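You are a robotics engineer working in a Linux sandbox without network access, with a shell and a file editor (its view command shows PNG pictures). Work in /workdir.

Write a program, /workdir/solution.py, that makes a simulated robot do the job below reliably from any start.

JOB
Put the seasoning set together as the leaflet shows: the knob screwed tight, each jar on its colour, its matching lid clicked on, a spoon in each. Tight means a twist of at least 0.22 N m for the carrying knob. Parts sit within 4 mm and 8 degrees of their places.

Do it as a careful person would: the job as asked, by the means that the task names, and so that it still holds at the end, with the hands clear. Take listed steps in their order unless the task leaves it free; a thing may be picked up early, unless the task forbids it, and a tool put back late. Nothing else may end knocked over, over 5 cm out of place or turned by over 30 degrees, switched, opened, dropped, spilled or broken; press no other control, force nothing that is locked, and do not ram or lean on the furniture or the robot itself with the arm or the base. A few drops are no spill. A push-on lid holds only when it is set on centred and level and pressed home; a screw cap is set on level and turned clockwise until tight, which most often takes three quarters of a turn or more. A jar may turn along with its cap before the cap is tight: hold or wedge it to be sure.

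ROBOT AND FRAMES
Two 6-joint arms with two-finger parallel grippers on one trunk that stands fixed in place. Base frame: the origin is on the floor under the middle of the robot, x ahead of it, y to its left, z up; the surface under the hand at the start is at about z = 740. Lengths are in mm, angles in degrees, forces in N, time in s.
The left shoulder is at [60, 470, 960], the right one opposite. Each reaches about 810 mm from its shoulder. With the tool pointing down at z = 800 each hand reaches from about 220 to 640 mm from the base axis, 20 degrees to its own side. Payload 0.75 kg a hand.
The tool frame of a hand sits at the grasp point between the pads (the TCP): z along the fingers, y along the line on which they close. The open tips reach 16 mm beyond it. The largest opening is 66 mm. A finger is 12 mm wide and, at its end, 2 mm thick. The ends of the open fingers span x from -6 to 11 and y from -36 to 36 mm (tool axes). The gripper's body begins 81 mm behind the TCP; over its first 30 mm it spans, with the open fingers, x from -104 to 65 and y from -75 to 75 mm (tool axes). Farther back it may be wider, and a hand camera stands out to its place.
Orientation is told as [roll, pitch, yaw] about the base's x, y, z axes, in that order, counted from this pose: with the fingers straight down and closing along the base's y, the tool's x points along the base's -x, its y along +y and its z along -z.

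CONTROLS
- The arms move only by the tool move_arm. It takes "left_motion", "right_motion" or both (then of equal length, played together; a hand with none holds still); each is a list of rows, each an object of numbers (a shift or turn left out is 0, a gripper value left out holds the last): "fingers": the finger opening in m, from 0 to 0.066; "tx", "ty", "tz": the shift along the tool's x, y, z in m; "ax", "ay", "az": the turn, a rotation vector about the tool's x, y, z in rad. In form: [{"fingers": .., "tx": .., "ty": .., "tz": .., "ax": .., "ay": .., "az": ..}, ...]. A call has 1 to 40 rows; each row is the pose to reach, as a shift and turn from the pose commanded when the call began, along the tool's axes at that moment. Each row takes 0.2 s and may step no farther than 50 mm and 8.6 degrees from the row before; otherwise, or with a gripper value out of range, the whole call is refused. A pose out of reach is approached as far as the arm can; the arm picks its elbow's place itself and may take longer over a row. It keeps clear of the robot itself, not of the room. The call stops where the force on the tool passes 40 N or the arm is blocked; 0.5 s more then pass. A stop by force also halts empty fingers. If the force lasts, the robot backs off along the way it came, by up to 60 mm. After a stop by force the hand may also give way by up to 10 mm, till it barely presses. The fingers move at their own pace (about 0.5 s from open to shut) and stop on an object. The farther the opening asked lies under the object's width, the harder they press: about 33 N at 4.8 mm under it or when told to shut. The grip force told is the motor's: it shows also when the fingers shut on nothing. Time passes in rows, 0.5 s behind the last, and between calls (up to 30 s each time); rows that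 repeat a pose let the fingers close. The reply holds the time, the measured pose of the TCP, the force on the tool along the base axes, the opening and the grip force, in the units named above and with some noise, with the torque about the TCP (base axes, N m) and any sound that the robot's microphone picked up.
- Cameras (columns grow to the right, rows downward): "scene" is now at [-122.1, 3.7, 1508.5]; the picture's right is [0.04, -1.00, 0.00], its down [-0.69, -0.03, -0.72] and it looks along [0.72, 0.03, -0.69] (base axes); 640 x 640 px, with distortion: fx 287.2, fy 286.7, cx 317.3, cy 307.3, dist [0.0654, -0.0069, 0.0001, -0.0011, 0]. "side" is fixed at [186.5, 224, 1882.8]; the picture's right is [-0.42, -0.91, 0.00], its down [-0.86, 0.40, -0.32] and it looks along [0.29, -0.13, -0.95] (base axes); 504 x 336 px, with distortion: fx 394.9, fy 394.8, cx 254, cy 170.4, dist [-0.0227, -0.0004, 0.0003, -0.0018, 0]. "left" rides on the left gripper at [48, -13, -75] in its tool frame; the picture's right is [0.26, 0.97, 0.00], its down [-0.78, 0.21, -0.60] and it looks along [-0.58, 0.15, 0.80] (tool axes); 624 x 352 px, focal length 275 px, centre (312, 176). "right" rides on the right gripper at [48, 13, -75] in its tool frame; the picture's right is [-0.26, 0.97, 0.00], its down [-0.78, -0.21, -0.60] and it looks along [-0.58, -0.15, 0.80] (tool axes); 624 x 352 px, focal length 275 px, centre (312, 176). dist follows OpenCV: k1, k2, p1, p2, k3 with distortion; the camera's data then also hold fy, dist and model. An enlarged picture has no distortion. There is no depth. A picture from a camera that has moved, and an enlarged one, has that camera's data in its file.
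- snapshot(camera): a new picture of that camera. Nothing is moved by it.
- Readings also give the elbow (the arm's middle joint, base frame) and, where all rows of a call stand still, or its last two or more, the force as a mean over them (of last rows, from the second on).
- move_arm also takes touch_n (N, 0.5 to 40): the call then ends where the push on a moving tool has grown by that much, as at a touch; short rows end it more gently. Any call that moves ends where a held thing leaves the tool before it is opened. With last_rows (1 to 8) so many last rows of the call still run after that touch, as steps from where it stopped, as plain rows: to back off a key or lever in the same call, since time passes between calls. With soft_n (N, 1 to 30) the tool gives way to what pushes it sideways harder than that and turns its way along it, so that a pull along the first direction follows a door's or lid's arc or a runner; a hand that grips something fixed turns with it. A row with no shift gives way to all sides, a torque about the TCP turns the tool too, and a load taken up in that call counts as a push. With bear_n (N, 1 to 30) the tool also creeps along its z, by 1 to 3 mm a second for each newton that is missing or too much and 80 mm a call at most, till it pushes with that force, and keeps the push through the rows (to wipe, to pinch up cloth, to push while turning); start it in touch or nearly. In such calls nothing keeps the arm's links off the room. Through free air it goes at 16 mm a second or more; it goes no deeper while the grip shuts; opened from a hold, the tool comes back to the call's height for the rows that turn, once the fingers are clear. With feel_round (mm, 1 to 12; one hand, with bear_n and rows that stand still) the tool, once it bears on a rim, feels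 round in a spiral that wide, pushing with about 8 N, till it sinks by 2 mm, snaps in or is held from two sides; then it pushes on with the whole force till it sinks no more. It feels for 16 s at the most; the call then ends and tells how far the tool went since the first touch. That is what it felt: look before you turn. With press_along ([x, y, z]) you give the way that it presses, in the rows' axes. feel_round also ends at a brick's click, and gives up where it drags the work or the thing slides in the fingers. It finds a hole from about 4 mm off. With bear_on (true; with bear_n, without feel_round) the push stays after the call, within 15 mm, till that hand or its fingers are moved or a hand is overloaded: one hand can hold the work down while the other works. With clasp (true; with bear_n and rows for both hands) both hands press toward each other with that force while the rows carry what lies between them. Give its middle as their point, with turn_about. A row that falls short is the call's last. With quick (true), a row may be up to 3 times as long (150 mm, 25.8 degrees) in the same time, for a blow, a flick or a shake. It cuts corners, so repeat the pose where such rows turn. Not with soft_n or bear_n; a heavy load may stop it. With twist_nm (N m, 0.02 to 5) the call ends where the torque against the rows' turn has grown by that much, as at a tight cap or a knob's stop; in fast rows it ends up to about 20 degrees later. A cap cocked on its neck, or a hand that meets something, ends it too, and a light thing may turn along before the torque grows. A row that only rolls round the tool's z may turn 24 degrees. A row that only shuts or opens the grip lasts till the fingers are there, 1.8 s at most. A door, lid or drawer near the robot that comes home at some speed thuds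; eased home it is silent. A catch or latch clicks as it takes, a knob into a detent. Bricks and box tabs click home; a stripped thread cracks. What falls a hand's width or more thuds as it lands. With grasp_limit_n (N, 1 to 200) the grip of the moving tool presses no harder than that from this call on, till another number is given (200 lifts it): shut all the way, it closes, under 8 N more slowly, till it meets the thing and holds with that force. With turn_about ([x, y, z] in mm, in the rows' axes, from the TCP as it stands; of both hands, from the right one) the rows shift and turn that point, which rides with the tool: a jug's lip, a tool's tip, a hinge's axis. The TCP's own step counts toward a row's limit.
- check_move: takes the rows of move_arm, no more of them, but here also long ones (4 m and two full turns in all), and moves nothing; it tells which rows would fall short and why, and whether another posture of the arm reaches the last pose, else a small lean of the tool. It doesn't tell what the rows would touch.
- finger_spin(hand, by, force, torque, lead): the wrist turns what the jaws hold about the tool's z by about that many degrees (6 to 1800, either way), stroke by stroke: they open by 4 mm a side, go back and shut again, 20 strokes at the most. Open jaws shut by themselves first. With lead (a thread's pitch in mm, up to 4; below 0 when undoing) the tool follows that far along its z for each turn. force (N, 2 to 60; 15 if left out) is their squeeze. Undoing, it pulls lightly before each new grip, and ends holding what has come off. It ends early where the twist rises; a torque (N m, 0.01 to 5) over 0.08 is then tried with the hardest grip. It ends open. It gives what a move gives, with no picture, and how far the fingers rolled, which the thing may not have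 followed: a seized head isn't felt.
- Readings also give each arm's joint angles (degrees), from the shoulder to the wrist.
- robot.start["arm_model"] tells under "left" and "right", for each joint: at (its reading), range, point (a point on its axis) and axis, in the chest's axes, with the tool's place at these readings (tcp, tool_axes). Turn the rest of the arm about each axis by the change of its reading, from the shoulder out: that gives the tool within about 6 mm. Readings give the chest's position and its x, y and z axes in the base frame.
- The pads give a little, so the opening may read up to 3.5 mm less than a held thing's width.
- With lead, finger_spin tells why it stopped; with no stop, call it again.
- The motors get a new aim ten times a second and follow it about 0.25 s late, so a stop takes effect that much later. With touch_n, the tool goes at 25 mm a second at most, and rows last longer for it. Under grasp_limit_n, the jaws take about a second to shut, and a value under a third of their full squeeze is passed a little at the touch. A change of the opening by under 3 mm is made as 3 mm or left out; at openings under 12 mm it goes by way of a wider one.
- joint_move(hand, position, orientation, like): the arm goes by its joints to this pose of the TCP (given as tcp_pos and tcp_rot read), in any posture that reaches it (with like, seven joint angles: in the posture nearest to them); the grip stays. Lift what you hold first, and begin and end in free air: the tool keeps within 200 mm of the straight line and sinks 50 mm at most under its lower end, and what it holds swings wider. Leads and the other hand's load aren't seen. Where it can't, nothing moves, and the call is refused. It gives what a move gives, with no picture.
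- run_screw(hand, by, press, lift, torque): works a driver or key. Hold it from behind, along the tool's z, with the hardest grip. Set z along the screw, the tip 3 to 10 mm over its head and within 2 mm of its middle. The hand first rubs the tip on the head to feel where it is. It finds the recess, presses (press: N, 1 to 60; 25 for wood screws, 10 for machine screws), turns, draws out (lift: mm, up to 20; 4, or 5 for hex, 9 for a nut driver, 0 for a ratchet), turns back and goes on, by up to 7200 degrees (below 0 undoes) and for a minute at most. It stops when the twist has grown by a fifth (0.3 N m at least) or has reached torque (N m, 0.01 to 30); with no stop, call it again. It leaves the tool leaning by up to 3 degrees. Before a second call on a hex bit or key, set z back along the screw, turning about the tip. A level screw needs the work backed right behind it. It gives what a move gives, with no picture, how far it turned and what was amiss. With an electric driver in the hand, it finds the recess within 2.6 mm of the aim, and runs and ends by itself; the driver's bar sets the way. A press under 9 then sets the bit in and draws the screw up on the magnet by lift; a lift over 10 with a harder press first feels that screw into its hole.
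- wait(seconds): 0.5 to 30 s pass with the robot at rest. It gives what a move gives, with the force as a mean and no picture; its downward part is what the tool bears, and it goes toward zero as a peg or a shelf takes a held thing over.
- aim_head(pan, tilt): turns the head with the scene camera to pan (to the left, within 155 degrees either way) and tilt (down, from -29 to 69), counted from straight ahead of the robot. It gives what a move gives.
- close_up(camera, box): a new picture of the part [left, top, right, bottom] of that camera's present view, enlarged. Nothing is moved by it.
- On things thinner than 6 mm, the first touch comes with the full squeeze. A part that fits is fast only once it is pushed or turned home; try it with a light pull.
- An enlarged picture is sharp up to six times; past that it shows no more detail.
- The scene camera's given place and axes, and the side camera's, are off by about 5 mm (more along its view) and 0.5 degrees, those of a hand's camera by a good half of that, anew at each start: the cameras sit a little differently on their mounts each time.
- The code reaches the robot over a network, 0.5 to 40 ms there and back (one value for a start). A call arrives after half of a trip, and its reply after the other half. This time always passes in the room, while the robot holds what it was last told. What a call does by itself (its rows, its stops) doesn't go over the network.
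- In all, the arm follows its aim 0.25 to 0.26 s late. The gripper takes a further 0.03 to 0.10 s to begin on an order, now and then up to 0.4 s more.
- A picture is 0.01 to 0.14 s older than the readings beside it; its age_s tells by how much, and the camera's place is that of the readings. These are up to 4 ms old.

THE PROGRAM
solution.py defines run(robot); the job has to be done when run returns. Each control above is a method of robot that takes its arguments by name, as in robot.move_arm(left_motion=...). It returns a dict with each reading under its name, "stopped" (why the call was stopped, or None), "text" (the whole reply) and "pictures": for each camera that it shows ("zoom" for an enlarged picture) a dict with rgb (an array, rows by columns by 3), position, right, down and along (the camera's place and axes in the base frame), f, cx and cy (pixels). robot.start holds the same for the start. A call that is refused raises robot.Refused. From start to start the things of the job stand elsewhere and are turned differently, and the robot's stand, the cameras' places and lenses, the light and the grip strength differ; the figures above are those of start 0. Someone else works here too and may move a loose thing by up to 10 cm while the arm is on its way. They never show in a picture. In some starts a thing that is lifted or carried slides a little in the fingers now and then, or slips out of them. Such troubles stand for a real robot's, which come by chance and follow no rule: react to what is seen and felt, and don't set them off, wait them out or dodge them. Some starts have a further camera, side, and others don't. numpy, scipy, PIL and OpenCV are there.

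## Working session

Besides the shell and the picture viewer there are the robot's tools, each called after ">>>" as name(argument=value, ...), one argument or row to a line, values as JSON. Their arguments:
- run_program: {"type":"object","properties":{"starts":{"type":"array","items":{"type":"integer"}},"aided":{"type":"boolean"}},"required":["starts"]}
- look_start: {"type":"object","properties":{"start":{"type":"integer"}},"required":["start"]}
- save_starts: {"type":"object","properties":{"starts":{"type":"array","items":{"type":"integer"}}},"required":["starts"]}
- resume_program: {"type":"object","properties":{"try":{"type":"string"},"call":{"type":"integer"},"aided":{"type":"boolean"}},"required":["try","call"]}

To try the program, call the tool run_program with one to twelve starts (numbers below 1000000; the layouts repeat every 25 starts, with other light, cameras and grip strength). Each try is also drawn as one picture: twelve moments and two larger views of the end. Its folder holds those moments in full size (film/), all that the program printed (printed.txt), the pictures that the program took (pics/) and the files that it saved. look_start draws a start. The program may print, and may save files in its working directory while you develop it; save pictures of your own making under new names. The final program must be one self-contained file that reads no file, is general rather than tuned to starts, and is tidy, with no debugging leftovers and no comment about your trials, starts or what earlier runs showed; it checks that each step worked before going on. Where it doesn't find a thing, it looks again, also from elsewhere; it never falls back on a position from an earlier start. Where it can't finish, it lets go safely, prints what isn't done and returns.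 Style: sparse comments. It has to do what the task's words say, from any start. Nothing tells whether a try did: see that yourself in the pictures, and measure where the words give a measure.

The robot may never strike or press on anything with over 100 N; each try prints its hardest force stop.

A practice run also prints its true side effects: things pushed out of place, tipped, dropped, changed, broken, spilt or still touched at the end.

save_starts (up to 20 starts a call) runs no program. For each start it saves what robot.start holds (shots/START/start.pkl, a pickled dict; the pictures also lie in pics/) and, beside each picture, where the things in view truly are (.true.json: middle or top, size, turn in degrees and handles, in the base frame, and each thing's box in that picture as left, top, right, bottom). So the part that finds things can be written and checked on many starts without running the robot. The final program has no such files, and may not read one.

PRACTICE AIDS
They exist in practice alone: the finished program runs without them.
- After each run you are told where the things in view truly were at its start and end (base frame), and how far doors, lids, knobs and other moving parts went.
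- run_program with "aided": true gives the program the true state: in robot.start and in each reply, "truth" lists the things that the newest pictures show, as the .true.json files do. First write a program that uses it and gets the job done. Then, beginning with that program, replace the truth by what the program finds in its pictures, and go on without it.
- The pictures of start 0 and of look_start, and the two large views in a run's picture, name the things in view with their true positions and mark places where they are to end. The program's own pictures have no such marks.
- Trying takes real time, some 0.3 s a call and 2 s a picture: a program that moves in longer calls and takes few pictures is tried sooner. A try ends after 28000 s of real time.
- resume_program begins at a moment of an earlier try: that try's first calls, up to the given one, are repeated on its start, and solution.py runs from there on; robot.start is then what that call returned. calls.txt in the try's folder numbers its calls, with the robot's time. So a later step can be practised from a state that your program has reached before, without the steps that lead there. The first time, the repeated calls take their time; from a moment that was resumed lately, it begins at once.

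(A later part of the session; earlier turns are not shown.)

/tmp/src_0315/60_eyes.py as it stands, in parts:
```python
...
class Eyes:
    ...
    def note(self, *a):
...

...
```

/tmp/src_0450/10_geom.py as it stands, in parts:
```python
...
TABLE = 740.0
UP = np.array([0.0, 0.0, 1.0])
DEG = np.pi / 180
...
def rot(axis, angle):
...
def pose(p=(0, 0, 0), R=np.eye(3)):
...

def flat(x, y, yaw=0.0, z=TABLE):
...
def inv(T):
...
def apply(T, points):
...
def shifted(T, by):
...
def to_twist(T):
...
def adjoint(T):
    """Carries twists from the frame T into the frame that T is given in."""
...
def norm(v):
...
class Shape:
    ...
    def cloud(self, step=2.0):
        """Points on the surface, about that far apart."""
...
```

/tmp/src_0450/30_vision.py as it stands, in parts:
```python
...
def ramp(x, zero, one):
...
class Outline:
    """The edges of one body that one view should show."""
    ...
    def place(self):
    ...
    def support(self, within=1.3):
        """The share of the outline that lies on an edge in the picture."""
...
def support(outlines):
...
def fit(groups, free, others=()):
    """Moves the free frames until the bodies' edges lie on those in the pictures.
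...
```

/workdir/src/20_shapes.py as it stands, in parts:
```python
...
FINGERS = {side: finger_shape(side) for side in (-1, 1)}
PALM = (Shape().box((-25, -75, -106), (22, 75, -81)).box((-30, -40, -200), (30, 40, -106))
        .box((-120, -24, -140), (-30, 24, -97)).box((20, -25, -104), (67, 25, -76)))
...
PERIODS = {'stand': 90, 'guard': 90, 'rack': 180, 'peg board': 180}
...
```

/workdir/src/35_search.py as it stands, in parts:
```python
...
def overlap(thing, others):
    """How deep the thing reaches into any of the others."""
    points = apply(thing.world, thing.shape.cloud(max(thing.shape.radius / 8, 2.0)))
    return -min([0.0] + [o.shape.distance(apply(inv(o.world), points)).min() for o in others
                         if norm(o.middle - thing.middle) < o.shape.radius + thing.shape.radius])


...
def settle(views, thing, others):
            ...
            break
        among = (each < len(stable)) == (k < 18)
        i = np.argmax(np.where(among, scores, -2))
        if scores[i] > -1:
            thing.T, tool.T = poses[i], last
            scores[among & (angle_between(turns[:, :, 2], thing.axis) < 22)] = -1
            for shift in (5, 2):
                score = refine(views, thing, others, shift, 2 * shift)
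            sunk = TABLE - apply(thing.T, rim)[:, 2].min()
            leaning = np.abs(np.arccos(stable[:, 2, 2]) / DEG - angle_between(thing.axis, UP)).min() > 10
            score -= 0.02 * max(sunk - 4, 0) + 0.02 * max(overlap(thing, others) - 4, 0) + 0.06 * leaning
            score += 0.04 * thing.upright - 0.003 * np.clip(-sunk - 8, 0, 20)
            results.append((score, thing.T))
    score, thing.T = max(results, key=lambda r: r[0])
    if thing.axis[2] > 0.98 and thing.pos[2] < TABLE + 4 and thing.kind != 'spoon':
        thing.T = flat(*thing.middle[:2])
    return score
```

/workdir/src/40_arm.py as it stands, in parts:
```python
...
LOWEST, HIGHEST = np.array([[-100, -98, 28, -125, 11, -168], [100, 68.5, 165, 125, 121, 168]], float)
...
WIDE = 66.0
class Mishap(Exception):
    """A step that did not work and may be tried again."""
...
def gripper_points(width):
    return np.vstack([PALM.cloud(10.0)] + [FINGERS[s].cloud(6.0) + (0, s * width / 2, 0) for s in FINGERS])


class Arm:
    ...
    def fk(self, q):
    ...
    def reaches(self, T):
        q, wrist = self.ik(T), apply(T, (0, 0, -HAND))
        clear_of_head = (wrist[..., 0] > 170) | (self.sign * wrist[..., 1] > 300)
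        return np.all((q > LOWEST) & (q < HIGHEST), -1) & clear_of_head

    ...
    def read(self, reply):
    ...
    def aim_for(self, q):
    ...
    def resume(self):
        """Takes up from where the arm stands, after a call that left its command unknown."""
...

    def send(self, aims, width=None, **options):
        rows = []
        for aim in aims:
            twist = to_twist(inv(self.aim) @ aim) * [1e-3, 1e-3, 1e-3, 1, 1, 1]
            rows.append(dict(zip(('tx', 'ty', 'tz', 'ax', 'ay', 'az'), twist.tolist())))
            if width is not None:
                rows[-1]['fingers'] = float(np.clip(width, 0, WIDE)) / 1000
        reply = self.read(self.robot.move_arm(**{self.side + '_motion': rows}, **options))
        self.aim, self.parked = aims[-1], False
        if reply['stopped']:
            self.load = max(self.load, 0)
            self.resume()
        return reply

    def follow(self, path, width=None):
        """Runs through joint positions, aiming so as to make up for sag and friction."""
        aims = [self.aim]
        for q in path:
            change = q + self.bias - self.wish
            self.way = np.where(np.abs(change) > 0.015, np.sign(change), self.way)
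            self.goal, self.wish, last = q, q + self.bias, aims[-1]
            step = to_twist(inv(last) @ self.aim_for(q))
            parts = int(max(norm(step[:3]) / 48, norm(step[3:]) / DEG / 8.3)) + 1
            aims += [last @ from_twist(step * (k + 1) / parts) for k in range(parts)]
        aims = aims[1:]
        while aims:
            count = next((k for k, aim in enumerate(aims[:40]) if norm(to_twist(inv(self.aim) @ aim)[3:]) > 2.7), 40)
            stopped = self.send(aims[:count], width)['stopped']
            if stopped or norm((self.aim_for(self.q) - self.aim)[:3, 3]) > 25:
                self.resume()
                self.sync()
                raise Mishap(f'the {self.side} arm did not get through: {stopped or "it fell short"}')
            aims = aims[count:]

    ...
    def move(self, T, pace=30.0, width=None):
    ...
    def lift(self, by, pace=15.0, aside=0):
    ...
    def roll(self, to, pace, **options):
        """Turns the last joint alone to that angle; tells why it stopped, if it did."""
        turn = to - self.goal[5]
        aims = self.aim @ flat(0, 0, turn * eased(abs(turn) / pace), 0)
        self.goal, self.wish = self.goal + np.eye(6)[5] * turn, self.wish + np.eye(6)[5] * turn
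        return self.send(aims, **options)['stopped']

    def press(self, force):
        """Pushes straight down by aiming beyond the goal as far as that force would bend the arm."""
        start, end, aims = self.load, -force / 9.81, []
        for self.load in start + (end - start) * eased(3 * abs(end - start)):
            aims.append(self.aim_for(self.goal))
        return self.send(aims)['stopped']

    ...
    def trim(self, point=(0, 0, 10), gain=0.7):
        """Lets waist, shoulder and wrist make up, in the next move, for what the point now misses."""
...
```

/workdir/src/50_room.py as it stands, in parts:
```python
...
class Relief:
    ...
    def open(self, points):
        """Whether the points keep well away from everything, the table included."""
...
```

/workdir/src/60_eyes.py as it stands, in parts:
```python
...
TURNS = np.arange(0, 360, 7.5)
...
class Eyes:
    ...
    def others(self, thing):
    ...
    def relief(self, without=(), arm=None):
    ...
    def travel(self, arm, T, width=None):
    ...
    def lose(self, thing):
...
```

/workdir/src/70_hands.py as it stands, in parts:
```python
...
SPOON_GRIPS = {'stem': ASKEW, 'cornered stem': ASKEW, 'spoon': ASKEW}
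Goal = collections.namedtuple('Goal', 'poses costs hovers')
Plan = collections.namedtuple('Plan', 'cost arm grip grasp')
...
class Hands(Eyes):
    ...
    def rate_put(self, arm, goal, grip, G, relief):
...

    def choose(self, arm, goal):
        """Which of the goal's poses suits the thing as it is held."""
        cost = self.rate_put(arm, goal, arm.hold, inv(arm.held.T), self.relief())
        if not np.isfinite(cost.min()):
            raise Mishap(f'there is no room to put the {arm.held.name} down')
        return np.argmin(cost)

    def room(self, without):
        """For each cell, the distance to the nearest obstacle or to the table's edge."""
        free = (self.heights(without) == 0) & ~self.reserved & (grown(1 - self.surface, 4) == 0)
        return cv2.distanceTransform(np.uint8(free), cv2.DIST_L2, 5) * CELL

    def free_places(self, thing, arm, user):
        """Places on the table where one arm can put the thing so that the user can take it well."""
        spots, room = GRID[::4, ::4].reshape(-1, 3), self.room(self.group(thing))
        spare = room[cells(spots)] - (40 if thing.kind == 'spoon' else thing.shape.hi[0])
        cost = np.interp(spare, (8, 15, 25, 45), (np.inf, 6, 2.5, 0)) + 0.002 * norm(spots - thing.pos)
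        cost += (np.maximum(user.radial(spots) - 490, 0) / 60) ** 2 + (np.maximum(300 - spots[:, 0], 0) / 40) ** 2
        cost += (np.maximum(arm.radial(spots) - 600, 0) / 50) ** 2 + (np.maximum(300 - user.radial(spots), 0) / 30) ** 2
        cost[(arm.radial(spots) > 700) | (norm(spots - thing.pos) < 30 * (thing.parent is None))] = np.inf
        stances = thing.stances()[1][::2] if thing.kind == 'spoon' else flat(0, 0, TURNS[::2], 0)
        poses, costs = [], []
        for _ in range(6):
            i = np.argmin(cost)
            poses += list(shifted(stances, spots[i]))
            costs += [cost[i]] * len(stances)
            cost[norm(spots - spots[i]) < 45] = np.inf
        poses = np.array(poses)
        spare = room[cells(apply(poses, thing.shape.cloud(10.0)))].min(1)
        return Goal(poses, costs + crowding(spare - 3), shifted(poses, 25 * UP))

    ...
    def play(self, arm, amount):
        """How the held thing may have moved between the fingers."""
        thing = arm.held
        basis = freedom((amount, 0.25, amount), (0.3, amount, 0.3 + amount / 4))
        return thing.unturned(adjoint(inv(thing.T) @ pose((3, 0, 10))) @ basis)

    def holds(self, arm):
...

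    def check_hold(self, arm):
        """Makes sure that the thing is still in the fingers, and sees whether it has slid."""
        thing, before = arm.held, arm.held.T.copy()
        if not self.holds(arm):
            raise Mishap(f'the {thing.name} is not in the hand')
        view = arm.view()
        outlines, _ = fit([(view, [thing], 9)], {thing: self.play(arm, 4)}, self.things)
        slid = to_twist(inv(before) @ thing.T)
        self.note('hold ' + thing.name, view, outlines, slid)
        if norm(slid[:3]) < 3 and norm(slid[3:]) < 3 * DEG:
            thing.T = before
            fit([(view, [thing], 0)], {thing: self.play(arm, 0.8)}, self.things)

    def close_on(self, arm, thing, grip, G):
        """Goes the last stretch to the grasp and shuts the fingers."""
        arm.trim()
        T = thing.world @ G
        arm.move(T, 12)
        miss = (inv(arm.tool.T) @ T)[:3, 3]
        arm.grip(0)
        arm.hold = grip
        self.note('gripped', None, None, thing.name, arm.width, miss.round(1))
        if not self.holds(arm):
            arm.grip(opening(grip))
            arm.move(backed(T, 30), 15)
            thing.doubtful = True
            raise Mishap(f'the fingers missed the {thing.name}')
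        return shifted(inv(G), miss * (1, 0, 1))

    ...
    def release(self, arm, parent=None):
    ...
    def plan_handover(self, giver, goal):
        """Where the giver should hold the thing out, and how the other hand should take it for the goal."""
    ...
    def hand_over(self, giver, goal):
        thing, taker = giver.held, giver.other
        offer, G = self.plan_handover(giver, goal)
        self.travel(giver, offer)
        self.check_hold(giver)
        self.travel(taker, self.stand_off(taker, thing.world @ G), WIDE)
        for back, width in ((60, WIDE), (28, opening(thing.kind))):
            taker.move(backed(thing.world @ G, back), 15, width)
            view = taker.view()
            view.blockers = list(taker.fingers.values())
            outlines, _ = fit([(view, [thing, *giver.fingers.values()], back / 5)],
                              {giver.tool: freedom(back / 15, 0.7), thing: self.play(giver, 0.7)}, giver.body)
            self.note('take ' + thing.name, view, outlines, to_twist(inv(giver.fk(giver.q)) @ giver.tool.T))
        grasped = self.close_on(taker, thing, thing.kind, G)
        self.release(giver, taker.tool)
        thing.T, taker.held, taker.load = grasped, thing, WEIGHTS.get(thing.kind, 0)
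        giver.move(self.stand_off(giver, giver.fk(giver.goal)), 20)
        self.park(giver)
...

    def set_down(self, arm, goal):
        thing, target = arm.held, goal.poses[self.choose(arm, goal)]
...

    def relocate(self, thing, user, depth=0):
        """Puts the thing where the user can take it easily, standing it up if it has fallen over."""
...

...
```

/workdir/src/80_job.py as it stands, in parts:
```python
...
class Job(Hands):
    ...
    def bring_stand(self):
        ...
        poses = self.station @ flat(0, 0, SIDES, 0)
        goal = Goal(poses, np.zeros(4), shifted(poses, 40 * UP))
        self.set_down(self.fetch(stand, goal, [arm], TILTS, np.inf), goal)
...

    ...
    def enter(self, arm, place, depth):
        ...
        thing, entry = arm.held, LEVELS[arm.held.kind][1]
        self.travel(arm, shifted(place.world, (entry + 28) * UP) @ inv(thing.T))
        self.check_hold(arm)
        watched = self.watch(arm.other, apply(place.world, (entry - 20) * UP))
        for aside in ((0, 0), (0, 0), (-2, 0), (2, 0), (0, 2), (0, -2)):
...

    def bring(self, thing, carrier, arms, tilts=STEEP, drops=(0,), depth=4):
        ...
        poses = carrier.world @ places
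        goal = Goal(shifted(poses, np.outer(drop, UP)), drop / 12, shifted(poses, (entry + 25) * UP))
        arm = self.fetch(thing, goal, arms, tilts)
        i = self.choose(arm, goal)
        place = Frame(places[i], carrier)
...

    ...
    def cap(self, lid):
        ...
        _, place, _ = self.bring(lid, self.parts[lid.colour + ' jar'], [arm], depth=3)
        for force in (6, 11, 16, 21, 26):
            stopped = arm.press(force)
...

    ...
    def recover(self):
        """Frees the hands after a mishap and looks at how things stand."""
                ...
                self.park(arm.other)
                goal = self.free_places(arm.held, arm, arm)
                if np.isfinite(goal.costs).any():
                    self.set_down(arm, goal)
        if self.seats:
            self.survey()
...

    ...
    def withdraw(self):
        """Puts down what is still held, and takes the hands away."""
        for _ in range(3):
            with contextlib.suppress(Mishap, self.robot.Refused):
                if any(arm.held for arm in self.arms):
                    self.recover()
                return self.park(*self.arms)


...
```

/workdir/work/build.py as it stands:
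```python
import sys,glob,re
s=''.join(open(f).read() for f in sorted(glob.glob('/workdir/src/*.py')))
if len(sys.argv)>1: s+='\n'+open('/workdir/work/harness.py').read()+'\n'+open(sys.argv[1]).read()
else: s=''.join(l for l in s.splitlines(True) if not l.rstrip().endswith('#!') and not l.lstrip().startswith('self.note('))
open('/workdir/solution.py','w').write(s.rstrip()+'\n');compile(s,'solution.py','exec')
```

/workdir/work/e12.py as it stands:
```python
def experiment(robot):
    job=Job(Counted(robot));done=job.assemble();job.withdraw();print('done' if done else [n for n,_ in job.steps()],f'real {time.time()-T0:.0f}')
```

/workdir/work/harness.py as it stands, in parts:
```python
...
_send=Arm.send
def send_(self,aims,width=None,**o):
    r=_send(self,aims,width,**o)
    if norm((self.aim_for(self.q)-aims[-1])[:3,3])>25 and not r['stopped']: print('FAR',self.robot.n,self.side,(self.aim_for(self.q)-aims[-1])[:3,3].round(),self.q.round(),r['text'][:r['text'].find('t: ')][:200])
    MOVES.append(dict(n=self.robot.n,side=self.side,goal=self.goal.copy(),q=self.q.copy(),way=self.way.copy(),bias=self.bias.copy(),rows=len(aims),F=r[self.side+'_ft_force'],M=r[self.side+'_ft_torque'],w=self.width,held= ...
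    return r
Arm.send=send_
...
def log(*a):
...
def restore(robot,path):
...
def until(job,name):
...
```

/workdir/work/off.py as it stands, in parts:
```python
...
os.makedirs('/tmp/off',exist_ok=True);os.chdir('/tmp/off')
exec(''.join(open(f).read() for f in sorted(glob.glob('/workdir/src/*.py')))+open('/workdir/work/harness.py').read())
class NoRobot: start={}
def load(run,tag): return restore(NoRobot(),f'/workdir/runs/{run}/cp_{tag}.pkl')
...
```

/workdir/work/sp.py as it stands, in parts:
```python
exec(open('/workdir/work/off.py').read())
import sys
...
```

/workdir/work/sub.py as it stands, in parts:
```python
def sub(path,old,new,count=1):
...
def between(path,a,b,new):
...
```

```bash
cd /workdir && cat > /tmp/ed1.py <<'EOF'
import sys;sys.path.insert(0,'/workdir/work')
from sub import *
S,A,H,J='/workdir/src/35_search.py','/workdir/src/40_arm.py','/workdir/src/70_hands.py','/workdir/src/80_job.py'
sub(S,'"""How deep the thing reaches into any of the others."""','"""How deep the thing reaches into any of the others; below zero where it touches none."""')
sub(S,'return -min([0.0] + [o.shape','return -min([30.0] + [o.shape')
sub(S,"""            sunk = TABLE - apply(thing.T, rim)[:, 2].min()
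            leaning""","""            sunk = max(TABLE - apply(thing.T, rim)[:, 2].min(), overlap(thing, others))
            leaning""")
sub(S,"""            score -= 0.02 * max(sunk - 4, 0) + 0.02 * max(overlap(thing, others) - 4, 0) + 0.06 * leaning
            score += 0.04 * thing.upright - 0.003 * np.clip(-sunk - 8, 0, 20)
""","""            score += 0.04 * thing.upright - 0.06 * leaning - 0.02 * max(sunk - 4, 0) - 0.012 * np.clip(-sunk - 5, 0, 10)
""")
sub(A,"""    return np.vstack([PALM.cloud(10.0)] + [FINGERS""","""    keel = PALM.cloud(4.0)[np.abs(PALM.cloud(4.0)[:, 1]) < 4] * (1, 0, 1)
    return np.vstack([PALM.cloud(10.0), np.unique(keel[keel[:, 2] > -125], axis=0)] + [FINGERS""")
sub(A,"""        clear_of_head = (wrist[..., 0] > 170) | (self.sign * wrist[..., 1] > 300)
        return np.all((q > LOWEST) & (q < HIGHEST), -1) & clear_of_head""","""        clear_of_body = (wrist[..., 0] > 170 + 50 * ramp(wrist[..., 2], 1020, 980)) | (self.sign * wrist[..., 1] > 300)
        return np.all((q > LOWEST) & (q < HIGHEST), -1) & clear_of_body""")
sub(A,"""    def send(self, aims, width=None, **options):
        rows = []""","""    def send(self, aims, width=None, **options):
        \"\"\"Commands these poses in one call; tells what cut it short, if anything did.\"\"\"
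        rows = []""")
sub(A,"""        self.aim, self.parked = aims[-1], False
        if reply['stopped']:
            self.load = max(self.load, 0)
            self.resume()
        return reply
""","""        self.aim, self.parked = aims[-1], False
        stopped = reply['stopped'] or next((key for key in reply if 'out of reach' in key), None)
        if stopped:
            self.load = max(self.load, 0)
            self.resume()
        return stopped
""")
sub(A,"self.send(aims[:count], width)['stopped']","self.send(aims[:count], width)")
sub(A,"return self.send(aims, **options)['stopped']","return self.send(aims, **options)")
sub(A,"return self.send(aims)['stopped']","return self.send(aims)")
between(H,"    def check_hold(self, arm):","    def close_on(",'''    def check_hold(self, arm):
        """Makes sure that the thing is still in the fingers and sees how it sits there; tells whether it has swung."""
        thing, before, results = arm.held, arm.held.T.copy(), []
        if not self.holds(arm):
            raise Mishap(f'the {thing.name} is not in the hand')
        view = arm.view()
        for turn in (0, 12, -12, 25, -25, 38, -38, 52, -52, 66, -66, 80, -80):
            thing.T = pose(PADS, rot(1, turn)) @ pose(-PADS) @ before
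            for amount in (4, 1.5):
                outlines, _ = fit([(view, [thing], 2 * amount + 1)], {thing: self.play(arm, amount)}, self.things)
            score = support(outlines)
            results.append((score - (0.1 + abs(turn) / 600 if score > 0.55 else 1) * (turn != 0), thing.T))
            if results[0][0] > 0.68:
                break
        thing.T = max(results, key=lambda r: r[0])[1]
        slid = to_twist(inv(before) @ thing.T)
        self.note('hold ' + thing.name, view, [Outline(view, thing, self.things)], slid, round(results[0][0], 2))
        if norm(slid[:3]) < 3 and norm(slid[3:]) < 3 * DEG:
            thing.T = before
            fit([(view, [thing], 0)], {thing: self.play(arm, 0.8)}, self.things)
        return norm(slid[3:]) > 8 * DEG

''')
sub(H,"adjoint(inv(thing.T) @ pose((3, 0, 10)))","adjoint(inv(thing.T) @ pose(PADS))")
sub(H,"Goal = collections","PADS = np.array([3.0, 0.0, 10.0])\nGoal = collections")
between(H,"    def choose(self, arm, goal):","    def room(",'''    def rate_goal(self, arm, goal):
        return self.rate_put(arm, goal, arm.hold, inv(arm.held.T), self.relief())

''')
between(H,"    def set_down(self, arm, goal):","    def relocate(",'''    def carry(self, arm, goal):
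        """Brings the held thing over that pose of the goal which suits the hold; tells which it is."""
        for _ in range(3):
            cost = self.rate_goal(arm, goal)
            if not np.isfinite(cost.min()):
                break
            self.travel(arm, goal.hovers[np.argmin(cost)] @ inv(arm.held.T))
            if not self.check_hold(arm):
                return np.argmin(cost)
        raise Mishap(f'the {arm.held.name} cannot be put down as it is held')

    def set_down(self, arm, goal):
        thing, target = arm.held, goal.poses[self.carry(arm, goal)]
        arm.trim()
        arm.move(shifted(target @ inv(thing.T), -2 * UP), 8)
        self.release(arm)
        thing.T = shifted(target, (thing.pos - target[:3, 3]) * (1, 1, 0))
        arm.lift(25)

    def put_aside(self, arm):
        """Frees the hand if there is room: rests the thing properly if the hold allows, else lowers it as it hangs."""
        thing, goal = arm.held, self.free_places(arm.held, arm, arm)
        if np.isfinite(self.rate_goal(arm, goal).min()):
            self.set_down(arm, goal)
        elif thing.kind not in PERIODS:
            tools = pose(R=rot(2, TURNS[::4]) @ rot(1, 180 - np.array([0.0, 25, 45, -25, -45])[:, None])).reshape(-1, 4, 4)
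            lowest = np.minimum(apply(tools @ thing.T, thing.shape.cloud(5.0))[..., 2].min(1) - 2,
                                apply(tools, gripper_points(WIDE))[..., 2].min(1) - 4)
            stances = shifted(tools @ thing.T, -apply(tools @ thing.T, thing.shape.middle) * (1, 1, 0) - np.outer(lowest, UP))
            goal = self.free_places(thing, arm, arm, stances)
            self.set_down(arm, goal._replace(costs=goal.costs + apply(goal.poses, thing.shape.middle)[:, 2] / 3))
            self.lose(thing)

''')
sub(H,"def free_places(self, thing, arm, user):","def free_places(self, thing, arm, user, stances=None):")
sub(H,"""        stances = thing.stances()[1][::2] if thing.kind == 'spoon' else flat(0, 0, TURNS[::2], 0)
""","""        if stances is None:
            stances = thing.stances()[1][::2] if thing.kind == 'spoon' else flat(0, 0, TURNS[::2], 0)
""")
sub(H,"""        offer, G = self.plan_handover(giver, goal)
        self.travel(giver, offer)
        self.check_hold(giver)
""","""        for _ in range(3):
            offer, G = self.plan_handover(giver, goal)
            self.travel(giver, offer)
            if not self.check_hold(giver):
                break
""")
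sub(J,"""        self.travel(arm, shifted(place.world, (entry + 28) * UP) @ inv(thing.T))
        self.check_hold(arm)
""","")
sub(J,"shifted(poses, (entry + 25) * UP))","shifted(poses, (entry + 28) * UP))")
sub(J,"i = self.choose(arm, goal)","i = self.carry(arm, goal)")
sub(J,"goal = Goal(poses, np.zeros(4), shifted(poses, 40 * UP))","goal = Goal(poses, np.zeros(4), shifted(poses, 28 * UP))")
sub(J,"""                goal = self.free_places(arm.held, arm, arm)
                if np.isfinite(goal.costs).any():
                    self.set_down(arm, goal)
""","""                self.put_aside(arm)
""")
sub(J,"for force in (6, 11, 16, 21, 26):","for force in (6, 11, 16, 20):")
sub('/workdir/work/harness.py',"""    r=_send(self,aims,width,**o)
    if norm""","""    stop=_send(self,aims,width,**o);r=self.robot.last
    if stop and not r['stopped']: print('SHORT',self.robot.n,self.side,self.q.round(),(self.aim_for(self.q)-aims[-1])[:3,3].round(),r['text'][:r['text'].find('t: ')][:200]);log('SHORT',self.robot.n)
    if norm""")
sub('/workdir/work/harness.py',"""-self.fk(self.goal)[:3,3]))
    return r""","""-self.fk(self.goal)[:3,3]))
    return stop""")
EOF
python3 /tmp/ed1.py && grep -n "choose(" src/*.py; cat > /tmp/t2.py <<'EOF'
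exec(open('/workdir/work/off.py').read())
print(len(gripper_points(30)),len(PALM.cloud(10.0)))
t=time.time()
for _ in range(100): gripper_points(30)
print(time.time()-t)
job=load('036_start29','rec5');L,R=job.arms
R.held.T=pose(PADS,rot(1,-27))@pose(-PADS)@R.held.T
def sd(arm,goal):
    c=job.rate_goal(arm,goal);i=np.argmin(c);print(len(c),c[i],goal.poses[i].round(2),(goal.poses[i]@inv(arm.held.T)).round(2))
job.set_down=sd
t=time.time();job.put_aside(R);print(time.time()-t)
EOF
python3 /tmp/t2.py
```

```text
1743 794
0.010785341262817383
360 254.16809224333971 [[   0.16    0.87    0.48  489.4 ]
 [  -0.27    0.5    -0.82 -247.95]
 [  -0.95   -0.      0.31  743.53]
 [   0.      0.      0.      1.  ]] [[   0.35   -0.87   -0.35  523.36]
 [  -0.61   -0.5     0.61 -306.17]
 [  -0.71    0.     -0.71  774.17]
 [   0.      0.      0.      1.  ]]
0.2608973979949951
```

```bash
cd /workdir && sed -i 's/apply(tools, gripper_points(WIDE))\[..., 2\].min(1) - 4)/apply(tools, gripper_points(WIDE))[..., 2].min(1) - 12)/' src/70_hands.py && cat > work/e17.py <<'EOF'
def experiment(robot):
    job=restore(robot,'/workdir/runs/036_start29/cp_rec4.pkl')
    job.failures=1;job.recover()
    until(job,'spoon in the yellow jar')
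EOF
python3 work/build.py work/e17.py
```

```text
(no output)
```

>>> resume_program(
  try="036_start29",
  call=632,
  aided=true,
)

```text
start 29: the program ran to its end; ended at 1069 s after 58 calls; force stops 0; side effects: none; picture: runs/038_start29/film.png
truly, at the start (base frame, mm): seasoning stand base middle [480.0, -90.0, 815.0], turned -90.0 degrees; short spacer middle [460.0, 190.0, 751.0], turned 69.0 degrees; jar guard middle [595.0, 115.0, 754.0], turned 165.0 degrees; long spacer middle [337.0, -138.0, 775.0], turned -130.0 degrees; red spoon jar middle [653.0, -273.0, 775.0], turned -83.0 degrees; stopper spoon middle [372.0, 110.0, 755.0], turned 37.0 degrees; yellow spoon jar middle [607.0, -446.0, 775.0], turned -14.0 degrees; stopper spoon middle [432.0, 37.0, 755.0], turned -151.0 degrees; green spoon jar middle [382.0, -500.0, 775.0], turned 92.0 degrees; stopper spoon middle [421.0, 121.0, 756.0], turned -168.0 degrees; blue spoon jar middle [543.0, -268.0, 775.0], turned -23.0 degrees; stopper spoon middle [395.0, 358.0, 755.0], turned -154.0 degrees; carrying knob middle [311.0, 0.0, 756.0], turned -66.0 degrees; red jar lid middle [363.0, -263.0, 747.0], turned 134.0 degrees; yellow jar lid middle [368.0, -375.0, 747.0], turned -135.0 degrees; green jar lid middle [634.0, -145.0, 747.0], turned -116.0 degrees
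truly, at the end (base frame, mm): seasoning stand base middle [392.0, -125.0, 815.0], turned -51.0 degrees; short spacer middle [392.0, -125.0, 769.0], turned 29.0 degrees; jar guard middle [391.0, -125.0, 794.0], turned 128.0 degrees; long spacer middle [391.0, -125.0, 843.0], turned -153.0 degrees; red spoon jar middle [331.0, -117.0, 788.0], turned -62.0 degrees; stopper spoon middle [331.0, -116.0, 813.0], turned -82.0 degrees; yellow spoon jar middle [384.0, -185.0, 788.0], turned 55.0 degrees; stopper spoon middle [432.0, 37.0, 755.0], turned -151.0 degrees; green spoon jar middle [452.0, -131.0, 788.0], turned -115.0 degrees; stopper spoon middle [418.0, 121.0, 755.0], turned -168.0 degrees; blue spoon jar middle [397.0, -64.0, 788.0], turned -104.0 degrees; stopper spoon middle [351.0, -340.0, 755.0], turned 80.0 degrees; carrying knob middle [392.0, -125.0, 894.0], turned -163.0 degrees; red jar lid middle [331.0, -117.0, 821.0], turned 120.0 degrees; yellow jar lid middle [384.0, -185.0, 821.0], turned -111.0 degrees; green jar lid middle [452.0, -131.0, 821.0], turned -23.0 degrees
  [632]
```

```bash
cd /workdir && python3 work/build.py work/e12.py
```

```text
(no output)
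```

>>> run_program(
  starts=[25,26,30,36,38,39],
  aided=true,
)

```text
start 25: the program ran to its end; ended at 1770 s after 1137 calls; force stops 0; side effects: none; picture: runs/039_start25/film.png
truly, at the start (base frame, mm): seasoning stand base middle [511.0, -15.0, 815.0], turned -89.0 degrees; short spacer middle [308.0, -146.0, 751.0], turned -127.0 degrees; jar guard middle [517.0, 187.0, 754.0], turned -4.0 degrees; long spacer middle [343.0, -75.0, 775.0], turned 94.0 degrees; red spoon jar middle [432.0, -365.0, 775.0], turned 132.0 degrees; stopper spoon middle [562.0, 540.0, 755.0], turned -12.0 degrees; yellow spoon jar middle [343.0, 2.0, 775.0], turned 177.0 degrees; stopper spoon middle [420.0, 459.0, 756.0], turned 104.0 degrees; green spoon jar middle [684.0, -83.0, 775.0], turned -24.0 degrees; stopper spoon middle [633.0, 348.0, 756.0], turned -24.0 degrees; blue spoon jar middle [622.0, -203.0, 775.0], turned -167.0 degrees; stopper spoon middle [675.0, 295.0, 755.0], turned -111.0 degrees; carrying knob middle [375.0, 78.0, 756.0], turned -19.0 degrees; red jar lid middle [525.0, -177.0, 747.0], turned 104.0 degrees; yellow jar lid middle [331.0, -387.0, 747.0], turned -106.0 degrees; green jar lid middle [637.0, -342.0, 747.0], turned 119.0 degrees
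truly, at the end (base frame, mm): seasoning stand base middle [398.0, -106.0, 815.0], turned -90.0 degrees; short spacer middle [398.0, -106.0, 769.0], turned -134.0 degrees; jar guard middle [398.0, -106.0, 794.0], turned -90.0 degrees; long spacer middle [399.0, -106.0, 843.0], turned 59.0 degrees; red spoon jar middle [356.0, -63.0, 788.0], turned 102.0 degrees; stopper spoon middle [356.0, -63.0, 813.0], turned 22.0 degrees; yellow spoon jar middle [356.0, -148.0, 788.0], turned 169.0 degrees; stopper spoon middle [442.0, -65.0, 813.0], turned 87.0 degrees; green spoon jar middle [442.0, -149.0, 788.0], turned -94.0 degrees; stopper spoon middle [357.0, -148.0, 813.0], turned -142.0 degrees; blue spoon jar middle [442.0, -64.0, 788.0], turned -11.0 degrees; stopper spoon middle [441.0, -149.0, 813.0], turned -27.0 degrees; carrying knob middle [398.0, -106.0, 894.0], turned -89.0 degrees; red jar lid middle [356.0, -63.0, 821.0], turned -127.0 degrees; yellow jar lid middle [356.0, -148.0, 821.0], turned -82.0 degrees; green jar lid middle [442.0, -149.0, 821.0], turned -166.0 degrees
[440] STOP stopped in row 5 (right hand): the held thing left the tool; the commanded pose is now the
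Trouble with green jar: the right arm did not get through: stopped in row 5 (right hand): the held thing left the tool; the commanded pose is now the measured one.
  [441] Trouble with spoon in the red jar: the spoon or the stand does not look as it should.
  [745] Trouble with spoon in the blue jar: the spoon or the stand does not look as it should.
  [966] Trouble with spoon in the blue jar: the spoon or the stand does not look as it should.
  [1049] done real 1639

start 26: the program ran to its end; ended at 907 s after 573 calls; force stops 0; side effects: none; picture: runs/039_start26/film.png
truly, at the start (base frame, mm): seasoning stand base middle [535.0, -48.0, 815.0], turned 21.0 degrees; short spacer middle [395.0, 107.0, 751.0], turned 85.0 degrees; jar guard middle [535.0, 181.0, 754.0], turned 86.0 degrees; long spacer middle [652.0, 329.0, 775.0], turned 82.0 degrees; red spoon jar middle [587.0, -206.0, 775.0], turned -98.0 degrees; stopper spoon middle [366.0, 26.0, 755.0], turned -153.0 degrees; yellow spoon jar middle [334.0, -173.0, 775.0], turned -168.0 degrees; stopper spoon middle [368.0, 199.0, 756.0], turned -20.0 degrees; green spoon jar middle [443.0, -207.0, 775.0], turned 65.0 degrees; stopper spoon middle [518.0, 380.0, 756.0], turned 23.0 degrees; blue spoon jar middle [351.0, -62.0, 775.0], turned 97.0 degrees; stopper spoon middle [413.0, 238.0, 755.0], turned -168.0 degrees; carrying knob middle [300.0, 5.0, 756.0], turned 178.0 degrees; red jar lid middle [382.0, -333.0, 747.0], turned 36.0 degrees; yellow jar lid middle [289.0, -450.0, 747.0], turned 9.0 degrees; green jar lid middle [427.0, -417.0, 747.0], turned 97.0 degrees
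truly, at the end (base frame, mm): seasoning stand base middle [352.0, -129.0, 815.0], turned 95.0 degrees; short spacer middle [352.0, -129.0, 769.0], turned 67.0 degrees; jar guard middle [352.0, -129.0, 794.0], turned 95.0 degrees; long spacer middle [352.0, -129.0, 843.0], turned -18.0 degrees; red spoon jar middle [399.0, -168.0, 788.0], turned -29.0 degrees; stopper spoon middle [366.0, 26.0, 755.0], turned -153.0 degrees; yellow spoon jar middle [238.0, -204.0, 775.0], turned -175.0 degrees; stopper spoon middle [368.0, 199.0, 756.0], turned -20.0 degrees; green spoon jar middle [480.0, -300.0, 775.0], turned 49.0 degrees; stopper spoon middle [518.0, 380.0, 756.0], turned 23.0 degrees; blue spoon jar middle [518.0, -454.0, 775.0], turned 52.0 degrees; stopper spoon middle [413.0, 238.0, 755.0], turned -168.0 degrees; carrying knob middle [352.0, -129.0, 894.0], turned 114.0 degrees; red jar lid middle [382.0, -333.0, 747.0], turned 36.0 degrees; yellow jar lid middle [289.0, -450.0, 747.0], turned 9.0 degrees; green jar lid middle [427.0, -417.0, 747.0], turned 97.0 degrees
[202] STOP stopped in row 3 (left hand): the held thing left the tool; the commanded pose is now the 
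Trouble with guard: the left arm did not get through: stopped in row 3 (left hand): the held thing left the tool; the commanded pose is now the measured one.
  [203] Trouble with red jar: the red jar is not in the hand.
  [420] Trouble with red jar: the red jar is not where it seemed to be.
  [448] Trouble with red jar: the red jar is not where it seemed to be.
  [461] Trouble with red jar: the red jar is not where it seemed to be.
  [488] Trouble with red jar: the red jar is not where it seemed to be.
  [518] Trouble with red jar: the red jar is not where it seemed to be.
  [545] Trouble with red jar: the red jar is not where it seemed to be.
['red jar', 'yellow jar', 'green jar', 'blue jar', 'red lid', 'yellow lid', 'green lid', 'blue lid', 'spoon in the red jar', 'spoon in the yellow jar', 'spoon in the green jar', 'spoon in the blue jar'] real 889

start 30: the program ran to its end; ended at 918 s after 630 calls; force stops 0; side effects: none; picture: runs/039_start30/film.png
truly, at the start (base frame, mm): seasoning stand base middle [563.0, -4.0, 815.0], turned 79.0 degrees; short spacer middle [338.0, 98.0, 751.0], turned 155.0 degrees; jar guard middle [507.0, 207.0, 754.0], turned -85.0 degrees; long spacer middle [314.0, 43.0, 775.0], turned -92.0 degrees; red spoon jar middle [532.0, -231.0, 775.0], turned 6.0 degrees; stopper spoon middle [420.0, 446.0, 755.0], turned 20.0 degrees; yellow spoon jar middle [517.0, -368.0, 775.0], turned 143.0 degrees; stopper spoon middle [659.0, 155.0, 756.0], turned -90.0 degrees; green spoon jar middle [687.0, -253.0, 775.0], turned -3.0 degrees; stopper spoon middle [460.0, 504.0, 755.0], turned 137.0 degrees; blue spoon jar middle [693.0, -174.0, 775.0], turned 129.0 degrees; stopper spoon middle [684.0, 343.0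, 755.0], turned -63.0 degrees; carrying knob middle [312.0, -45.0, 756.0], turned -23.0 degrees; red jar lid middle [408.0, 35.0, 747.0], turned -123.0 degrees; yellow jar lid middle [348.0, -365.0, 747.0], turned -114.0 degrees; green jar lid middle [411.0, -119.0, 747.0], turned -176.0 degrees
truly, at the end (base frame, mm): seasoning stand base middle [396.0, -119.0, 815.0], turned -51.0 degrees; short spacer middle [396.0, -119.0, 769.0], turned 107.0 degrees; jar guard middle [396.0, -118.0, 794.0], turned 127.0 degrees; long spacer middle [395.0, -119.0, 843.0], turned -163.0 degrees; red spoon jar middle [388.0, -178.0, 788.0], turned 30.0 degrees; stopper spoon middle [420.0, 446.0, 755.0], turned 20.0 degrees; yellow spoon jar middle [457.0, -127.0, 788.0], turned -86.0 degrees; stopper spoon middle [659.0, 155.0, 756.0], turned -90.0 degrees; green spoon jar middle [687.0, -253.0, 775.0], turned -3.0 degrees; stopper spoon middle [460.0, 504.0, 755.0], turned 137.0 degrees; blue spoon jar middle [693.0, -174.0, 775.0], turned 129.0 degrees; stopper spoon middle [684.0, 343.0, 755.0], turned -63.0 degrees; carrying knob middle [396.0, -119.0, 894.0], turned -150.0 degrees; red jar lid middle [408.0, 35.0, 747.0], turned -123.0 degrees; yellow jar lid middle [348.0, -365.0, 747.0], turned -114.0 degrees; green jar lid middle [430.0, -317.0, 747.0], turned 139.0 degrees
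Trouble with moving the stand: the blue lid is not where it was.
  [71] [151] STOP stopped in row 4 (right hand): the held thing left the tool; the commanded pose is now the
Trouble with short spacer: the right arm did not get through: stopped in row 4 (right hand): the held thing left the tool; the commanded pose is now the measured one.
  [152] Trouble with yellow jar: the yellow jar is not in the hand.
  [445] Trouble with yellow jar: the yellow jar is not where it seemed to be.
  [477] Trouble with yellow jar: the yellow jar is not where it seemed to be.
  [502] Trouble with yellow jar: the yellow jar is not where it seemed to be.
  [533] Trouble with yellow jar: the yellow jar is not where it seemed to be.
  [564] Trouble with yellow jar: the yellow jar is not where it seemed to be.
  [607] Trouble with yellow jar: the right arm did not arrive.
['yellow jar', 'green jar', 'blue jar', 'red lid', 'yellow lid', 'green lid', 'blue lid', 'spoon in the red jar', 'spoon in the yellow jar', 'spoon in the green jar', 'spoon in the blue jar'] real 924

start 36: the program ran to its end; ended at 1328 s after 857 calls; force stops 0; side effects: none; picture: runs/039_start36/film.png
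truly, at the start (base frame, mm): seasoning stand base middle [508.0, 53.0, 815.0], turned 91.0 degrees; short spacer middle [280.0, -44.0, 751.0], turned 5.0 degrees; jar guard middle [536.0, 287.0, 754.0], turned -109.0 degrees; long spacer middle [263.0, 283.0, 775.0], turned 161.0 degrees; red spoon jar middle [628.0, -103.0, 775.0], turned 161.0 degrees; stopper spoon middle [339.0, 363.0, 756.0], turned -85.0 degrees; yellow spoon jar middle [586.0, -192.0, 775.0], turned -55.0 degrees; stopper spoon middle [574.0, 549.0, 755.0], turned -102.0 degrees; green spoon jar middle [398.0, -296.0, 775.0], turned -103.0 degrees; stopper spoon middle [281.0, 418.0, 755.0], turned -3.0 degrees; blue spoon jar middle [443.0, -176.0, 775.0], turned -88.0 degrees; stopper spoon middle [372.0, 264.0, 755.0], turned 166.0 degrees; carrying knob middle [357.0, 145.0, 756.0], turned 85.0 degrees; red jar lid middle [351.0, -8.0, 747.0], turned 78.0 degrees; yellow jar lid middle [321.0, -144.0, 747.0], turned -72.0 degrees; green jar lid middle [420.0, -379.0, 747.0], turned -74.0 degrees
truly, at the end (base frame, mm): seasoning stand base middle [378.0, -105.0, 815.0], turned 138.0 degrees; short spacer middle [378.0, -105.0, 769.0], turned -74.0 degrees; jar guard middle [379.0, -105.0, 794.0], turned 138.0 degrees; long spacer middle [378.0, -105.0, 843.0], turned 124.0 degrees; red spoon jar middle [440.0, -102.0, 788.0], turned -100.0 degrees; stopper spoon middle [375.0, -44.0, 813.0], turned -45.0 degrees; yellow spoon jar middle [375.0, -44.0, 788.0], turned -165.0 degrees; stopper spoon middle [380.0, -164.0, 813.0], turned -9.0 degrees; green spoon jar middle [317.0, -107.0, 788.0], turned -108.0 degrees; stopper spoon middle [440.0, -101.0, 813.0], turned 20.0 degrees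; blue spoon jar middle [381.0, -165.0, 788.0], turned -54.0 degrees; stopper spoon middle [316.0, -107.0, 813.0], turned -77.0 degrees; carrying knob middle [378.0, -105.0, 894.0], turned 28.0 degrees; red jar lid middle [440.0, -102.0, 821.0], turned -18.0 degrees; yellow jar lid middle [375.0, -44.0, 821.0], turned 36.0 degrees; green jar lid middle [317.0, -107.0, 821.0], turned 49.0 degrees
Trouble with spoon in the green jar: the fingers missed the spoon.
  [686] Trouble with spoon in the blue jar: the fingers missed the spoon.
  [784] done real 1249

start 38: the program ran to its end; ended at 1511 s after 977 calls; force stops 0; side effects: none; picture: runs/039_start38/film.png
truly, at the start (base frame, mm): seasoning stand base middle [529.0, -70.0, 815.0], turned 2.0 degrees; short spacer middle [299.0, 11.0, 751.0], turned -10.0 degrees; jar guard middle [450.0, 135.0, 754.0], turned -170.0 degrees; long spacer middle [541.0, 435.0, 775.0], turned 29.0 degrees; red spoon jar middle [608.0, -243.0, 775.0], turned -1.0 degrees; stopper spoon middle [610.0, 205.0, 756.0], turned -97.0 degrees; yellow spoon jar middle [384.0, -259.0, 775.0], turned 3.0 degrees; stopper spoon middle [617.0, 386.0, 755.0], turned 133.0 degrees; green spoon jar middle [298.0, -333.0, 775.0], turned -35.0 degrees; stopper spoon middle [597.0, 95.0, 756.0], turned 42.0 degrees; blue spoon jar middle [505.0, -228.0, 775.0], turned -120.0 degrees; stopper spoon middle [281.0, 402.0, 755.0], turned -30.0 degrees; carrying knob middle [249.0, 92.0, 756.0], turned 98.0 degrees; red jar lid middle [374.0, -76.0, 747.0], turned 3.0 degrees; yellow jar lid middle [425.0, -364.0, 747.0], turned 4.0 degrees; green jar lid middle [287.0, -95.0, 747.0], turned 79.0 degrees
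truly, at the end (base frame, mm): seasoning stand base middle [379.0, -113.0, 815.0], turned -25.0 degrees; short spacer middle [380.0, -113.0, 769.0], turned 67.0 degrees; jar guard middle [379.0, -112.0, 794.0], turned -115.0 degrees; long spacer middle [379.0, -112.0, 843.0], turned -39.0 degrees; red spoon jar middle [322.0, -133.0, 791.0], turned 10.0 degrees; stopper spoon middle [436.0, -93.0, 813.0], turned -53.0 degrees; yellow spoon jar middle [401.0, -169.0, 788.0], turned 39.0 degrees; stopper spoon middle [400.0, -169.0, 813.0], turned 91.0 degrees; green spoon jar middle [436.0, -93.0, 788.0], turned 101.0 degrees; stopper spoon middle [358.0, -57.0, 813.0], turned 150.0 degrees; blue spoon jar middle [358.0, -57.0, 788.0], turned 179.0 degrees; stopper spoon middle [327.0, -156.0, 832.0], turned 92.0 degrees; carrying knob middle [379.0, -113.0, 894.0], turned 108.0 degrees; red jar lid middle [322.0, -137.0, 823.0], turned -1.0 degrees; yellow jar lid middle [401.0, -169.0, 821.0], turned 70.0 degrees; green jar lid middle [436.0, -93.0, 821.0], turned -32.0 degrees
Trouble with green lid: the green lid is not where it was.
  [500] Trouble with spoon in the green jar: the spoon is not in its place.
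  [703] Trouble with spoon in the blue jar: the spoon is not where it seemed to be.
  [758] Trouble with the last check: the spoon is not in its place.
  [840] Trouble with spoon in the red jar: the spoon is not where it seemed to be.
  [873] Trouble with spoon in the red jar: the spoon is not where it seemed to be.
  [902] Trouble with spoon in the red jar: the left hand cannot get a view of the spoon.
  [911] Trouble with spoon in the red jar: the left hand cannot get a view of the spoon.
  [919] Trouble with spoon in the red jar: the spoon is not where it seemed to be.
  [940] Trouble with spoon in the red jar: the spoon is not where it seemed to be.
  [954] Trouble with spoon in the red jar: the spoon is not where it seemed to be.
['spoon in the red jar'] real 1477

start 39: the program ran to its end; ended at 1717 s after 1117 calls; force stops 0; side effects: none; picture: runs/039_start39/film.png
truly, at the start (base frame, mm): seasoning stand base middle [504.0, -57.0, 815.0], turned -88.0 degrees; short spacer middle [269.0, 307.0, 751.0], turned -89.0 degrees; jar guard middle [495.0, 179.0, 754.0], turned -91.0 degrees; long spacer middle [307.0, 262.0, 775.0], turned 35.0 degrees; red spoon jar middle [289.0, -98.0, 775.0], turned -165.0 degrees; stopper spoon middle [586.0, 330.0, 755.0], turned -172.0 degrees; yellow spoon jar middle [322.0, -396.0, 775.0], turned 52.0 degrees; stopper spoon middle [409.0, 396.0, 755.0], turned -133.0 degrees; green spoon jar middle [386.0, -231.0, 775.0], turned -160.0 degrees; stopper spoon middle [634.0, 231.0, 756.0], turned 73.0 degrees; blue spoon jar middle [536.0, -313.0, 775.0], turned -161.0 degrees; stopper spoon middle [617.0, 145.0, 755.0], turned -2.0 degrees; carrying knob middle [370.0, 221.0, 756.0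], turned -94.0 degrees; red jar lid middle [285.0, -258.0, 747.0], turned 1.0 degrees; yellow jar lid middle [446.0, -443.0, 747.0], turned 63.0 degrees; green jar lid middle [646.0, -126.0, 747.0], turned 168.0 degrees
truly, at the end (base frame, mm): seasoning stand base middle [354.0, -99.0, 815.0], turned -86.0 degrees; short spacer middle [354.0, -98.0, 769.0], turned -165.0 degrees; jar guard middle [354.0, -98.0, 794.0], turned -87.0 degrees; long spacer middle [354.0, -99.0, 843.0], turned 45.0 degrees; red spoon jar middle [309.0, -58.0, 788.0], turned 140.0 degrees; stopper spoon middle [314.0, -143.0, 813.0], turned 64.0 degrees; yellow spoon jar middle [314.0, -143.0, 788.0], turned 85.0 degrees; stopper spoon middle [308.0, -58.0, 813.0], turned -21.0 degrees; green spoon jar middle [400.0, -138.0, 788.0], turned -119.0 degrees; stopper spoon middle [397.0, -52.0, 813.0], turned 33.0 degrees; blue spoon jar middle [396.0, -52.0, 788.0], turned 14.0 degrees; stopper spoon middle [400.0, -138.0, 813.0], turned -60.0 degrees; carrying knob middle [354.0, -99.0, 894.0], turned 112.0 degrees; red jar lid middle [309.0, -58.0, 821.0], turned -68.0 degrees; yellow jar lid middle [314.0, -143.0, 821.0], turned 105.0 degrees; green jar lid middle [400.0, -138.0, 821.0], turned -76.0 degrees
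Trouble with guard: the guard is not where it was.
  [150] Trouble with spoon in the yellow jar: the spoon cannot be passed to the other hand.
  [653] Trouble with spoon in the yellow jar: the fingers missed the spoon.
  [693] Trouble with spoon in the yellow jar: the fingers missed the spoon.
  [735] Trouble with spoon in the green jar: the spoon cannot be put down as it is held.
  [885] Trouble with spoon in the green jar: the spoon cannot be passed to the other hand.
  [910] Trouble with spoon in the green jar: the fingers missed the spoon.
  [950] done real 1625
```

```bash
cd /workdir && grep -n -B14 -A12 "not in the hand" runs/039_start26/log.txt | cut -c1-170; echo ------; grep -n -B10 -A6 "not in the hand" runs/039_start30/log.txt | cut -c1-170
```

```text
172-[383] STOP stopped in row 29 (right hand): the torque grew by the amount asked; the commanded pose is now the measured one
173-   true stand [ 353. -128.   96.] est [ 356.9 -123.8]
174-[383] stroke 0.5 -0.22 84 94.6 [0. 0. 0.]
175-[392] knob 0.76 0.89 0.77 0.87 [ -0.1  -0.6 137.4] -0.1
176-[395] centred [0.  0.4 0. ]
177-[403] twists [ 0.   0.2  0.2 20.1 21.8 26.9] [-0.8 -0.6  0. ] 32.0
178-[403] stroke -0.1 0.47 -143 96.1 [-0.8 -0.6  0. ]
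179-[408] inspect knob 0.75 0.84 0.43 0.83 0.84 [ 0.3 -0.9  0.4 -0.6  0.7  0. ]
180-== knob call 408 t=663.0 real=646 incalls=514
181-[408] fetch red jar ('right', 1.8, array([ 0.3 ,  0.17, -0.94]))
182-[412] sight red jar 0.74 [0.1 1.3 0.1]
183-[414] sight red jar 0.73 [ 0.1 -0.2  0.1]
184-[417] gripped red jar 50.8 [-1.   0.9  1.4]
185-[419] hold red jar 0.71 [-0.5 -0.1  0.4  0.4  0.1 -0. ] 0.71
186:** FAILED Mishap('the red jar is not in the hand')
187-** recover
188-== rec2 call 420 t=685.8 real=661 incalls=527
189-[443] found red jar 0.65 [ 380. -289.  775.]
190-[448] examine red jar 0.23 0.18 [ 375. -343.  775.] [ 0.95 -0.26 -0.17]
191-[448] examine red jar 0.02 0.18 [ 375. -343.  775.] [ 0.95 -0.26 -0.17]
192-** FAILED Mishap('the red jar is not where it seemed to be')
193-** recover
194-== rec3 call 448 t=719.3 real=699 incalls=554
195-[457] found red jar 0.47 [ 390. -160.  820.]
196-[461] examine red jar 0.61 0.27 [ 400. -164.  800.] [ 0.09  0.06 -0.99]
197-[461] examine red jar 0.3 0.27 [ 400. -164.  800.] [ 0.09  0.06 -0.99]
198-** FAILED Mishap('the red jar is not where it seemed to be')
------
203-[427] stage 5 [1.8 1.1 1.2]
204-[428] in [0.4 0.6 0.9]
205-[430] down [0.5 0.8 1.8]
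206-[434] inspect red jar 0.64 0.81 0.79 0.73 0.88 0.79 [ 0.8  0.8 -1.2 -0.5  0.3 -0. ]
207-== red_jar call 434 t=622.6 real=649 incalls=527
208-[434] fetch yellow jar ('right', 1.9, array([ 0.17,  0.04, -0.98]))
209-[437] sight yellow jar 0.67 [ 0.2 -1.  -0.4]
210-[439] sight yellow jar 0.7 [ 0.1 -0.1  0.1]
211-[442] gripped yellow jar 50.8 [-1.7 -0.7 -1.3]
212-[444] hold yellow jar 0.3 [-0.3  0.5 -9.6  0.1 -0.1 -0. ] 0.31
213:** FAILED Mishap('the yellow jar is not in the hand')
214-** recover
215-== rec3 call 445 t=646.5 real=665 incalls=541
216-[472] found yellow jar 0.62 [ 438. -243.  776.]
217-[477] examine yellow jar 0.14 0.0 [ 446. -220.  771.] [-0.94 -0.34  0.1 ]
218-[477] examine yellow jar 0.06 0.0 [ 446. -220.  771.] [-0.94 -0.34  0.1 ]
219-** FAILED Mishap('the yellow jar is not where it seemed to be')
```

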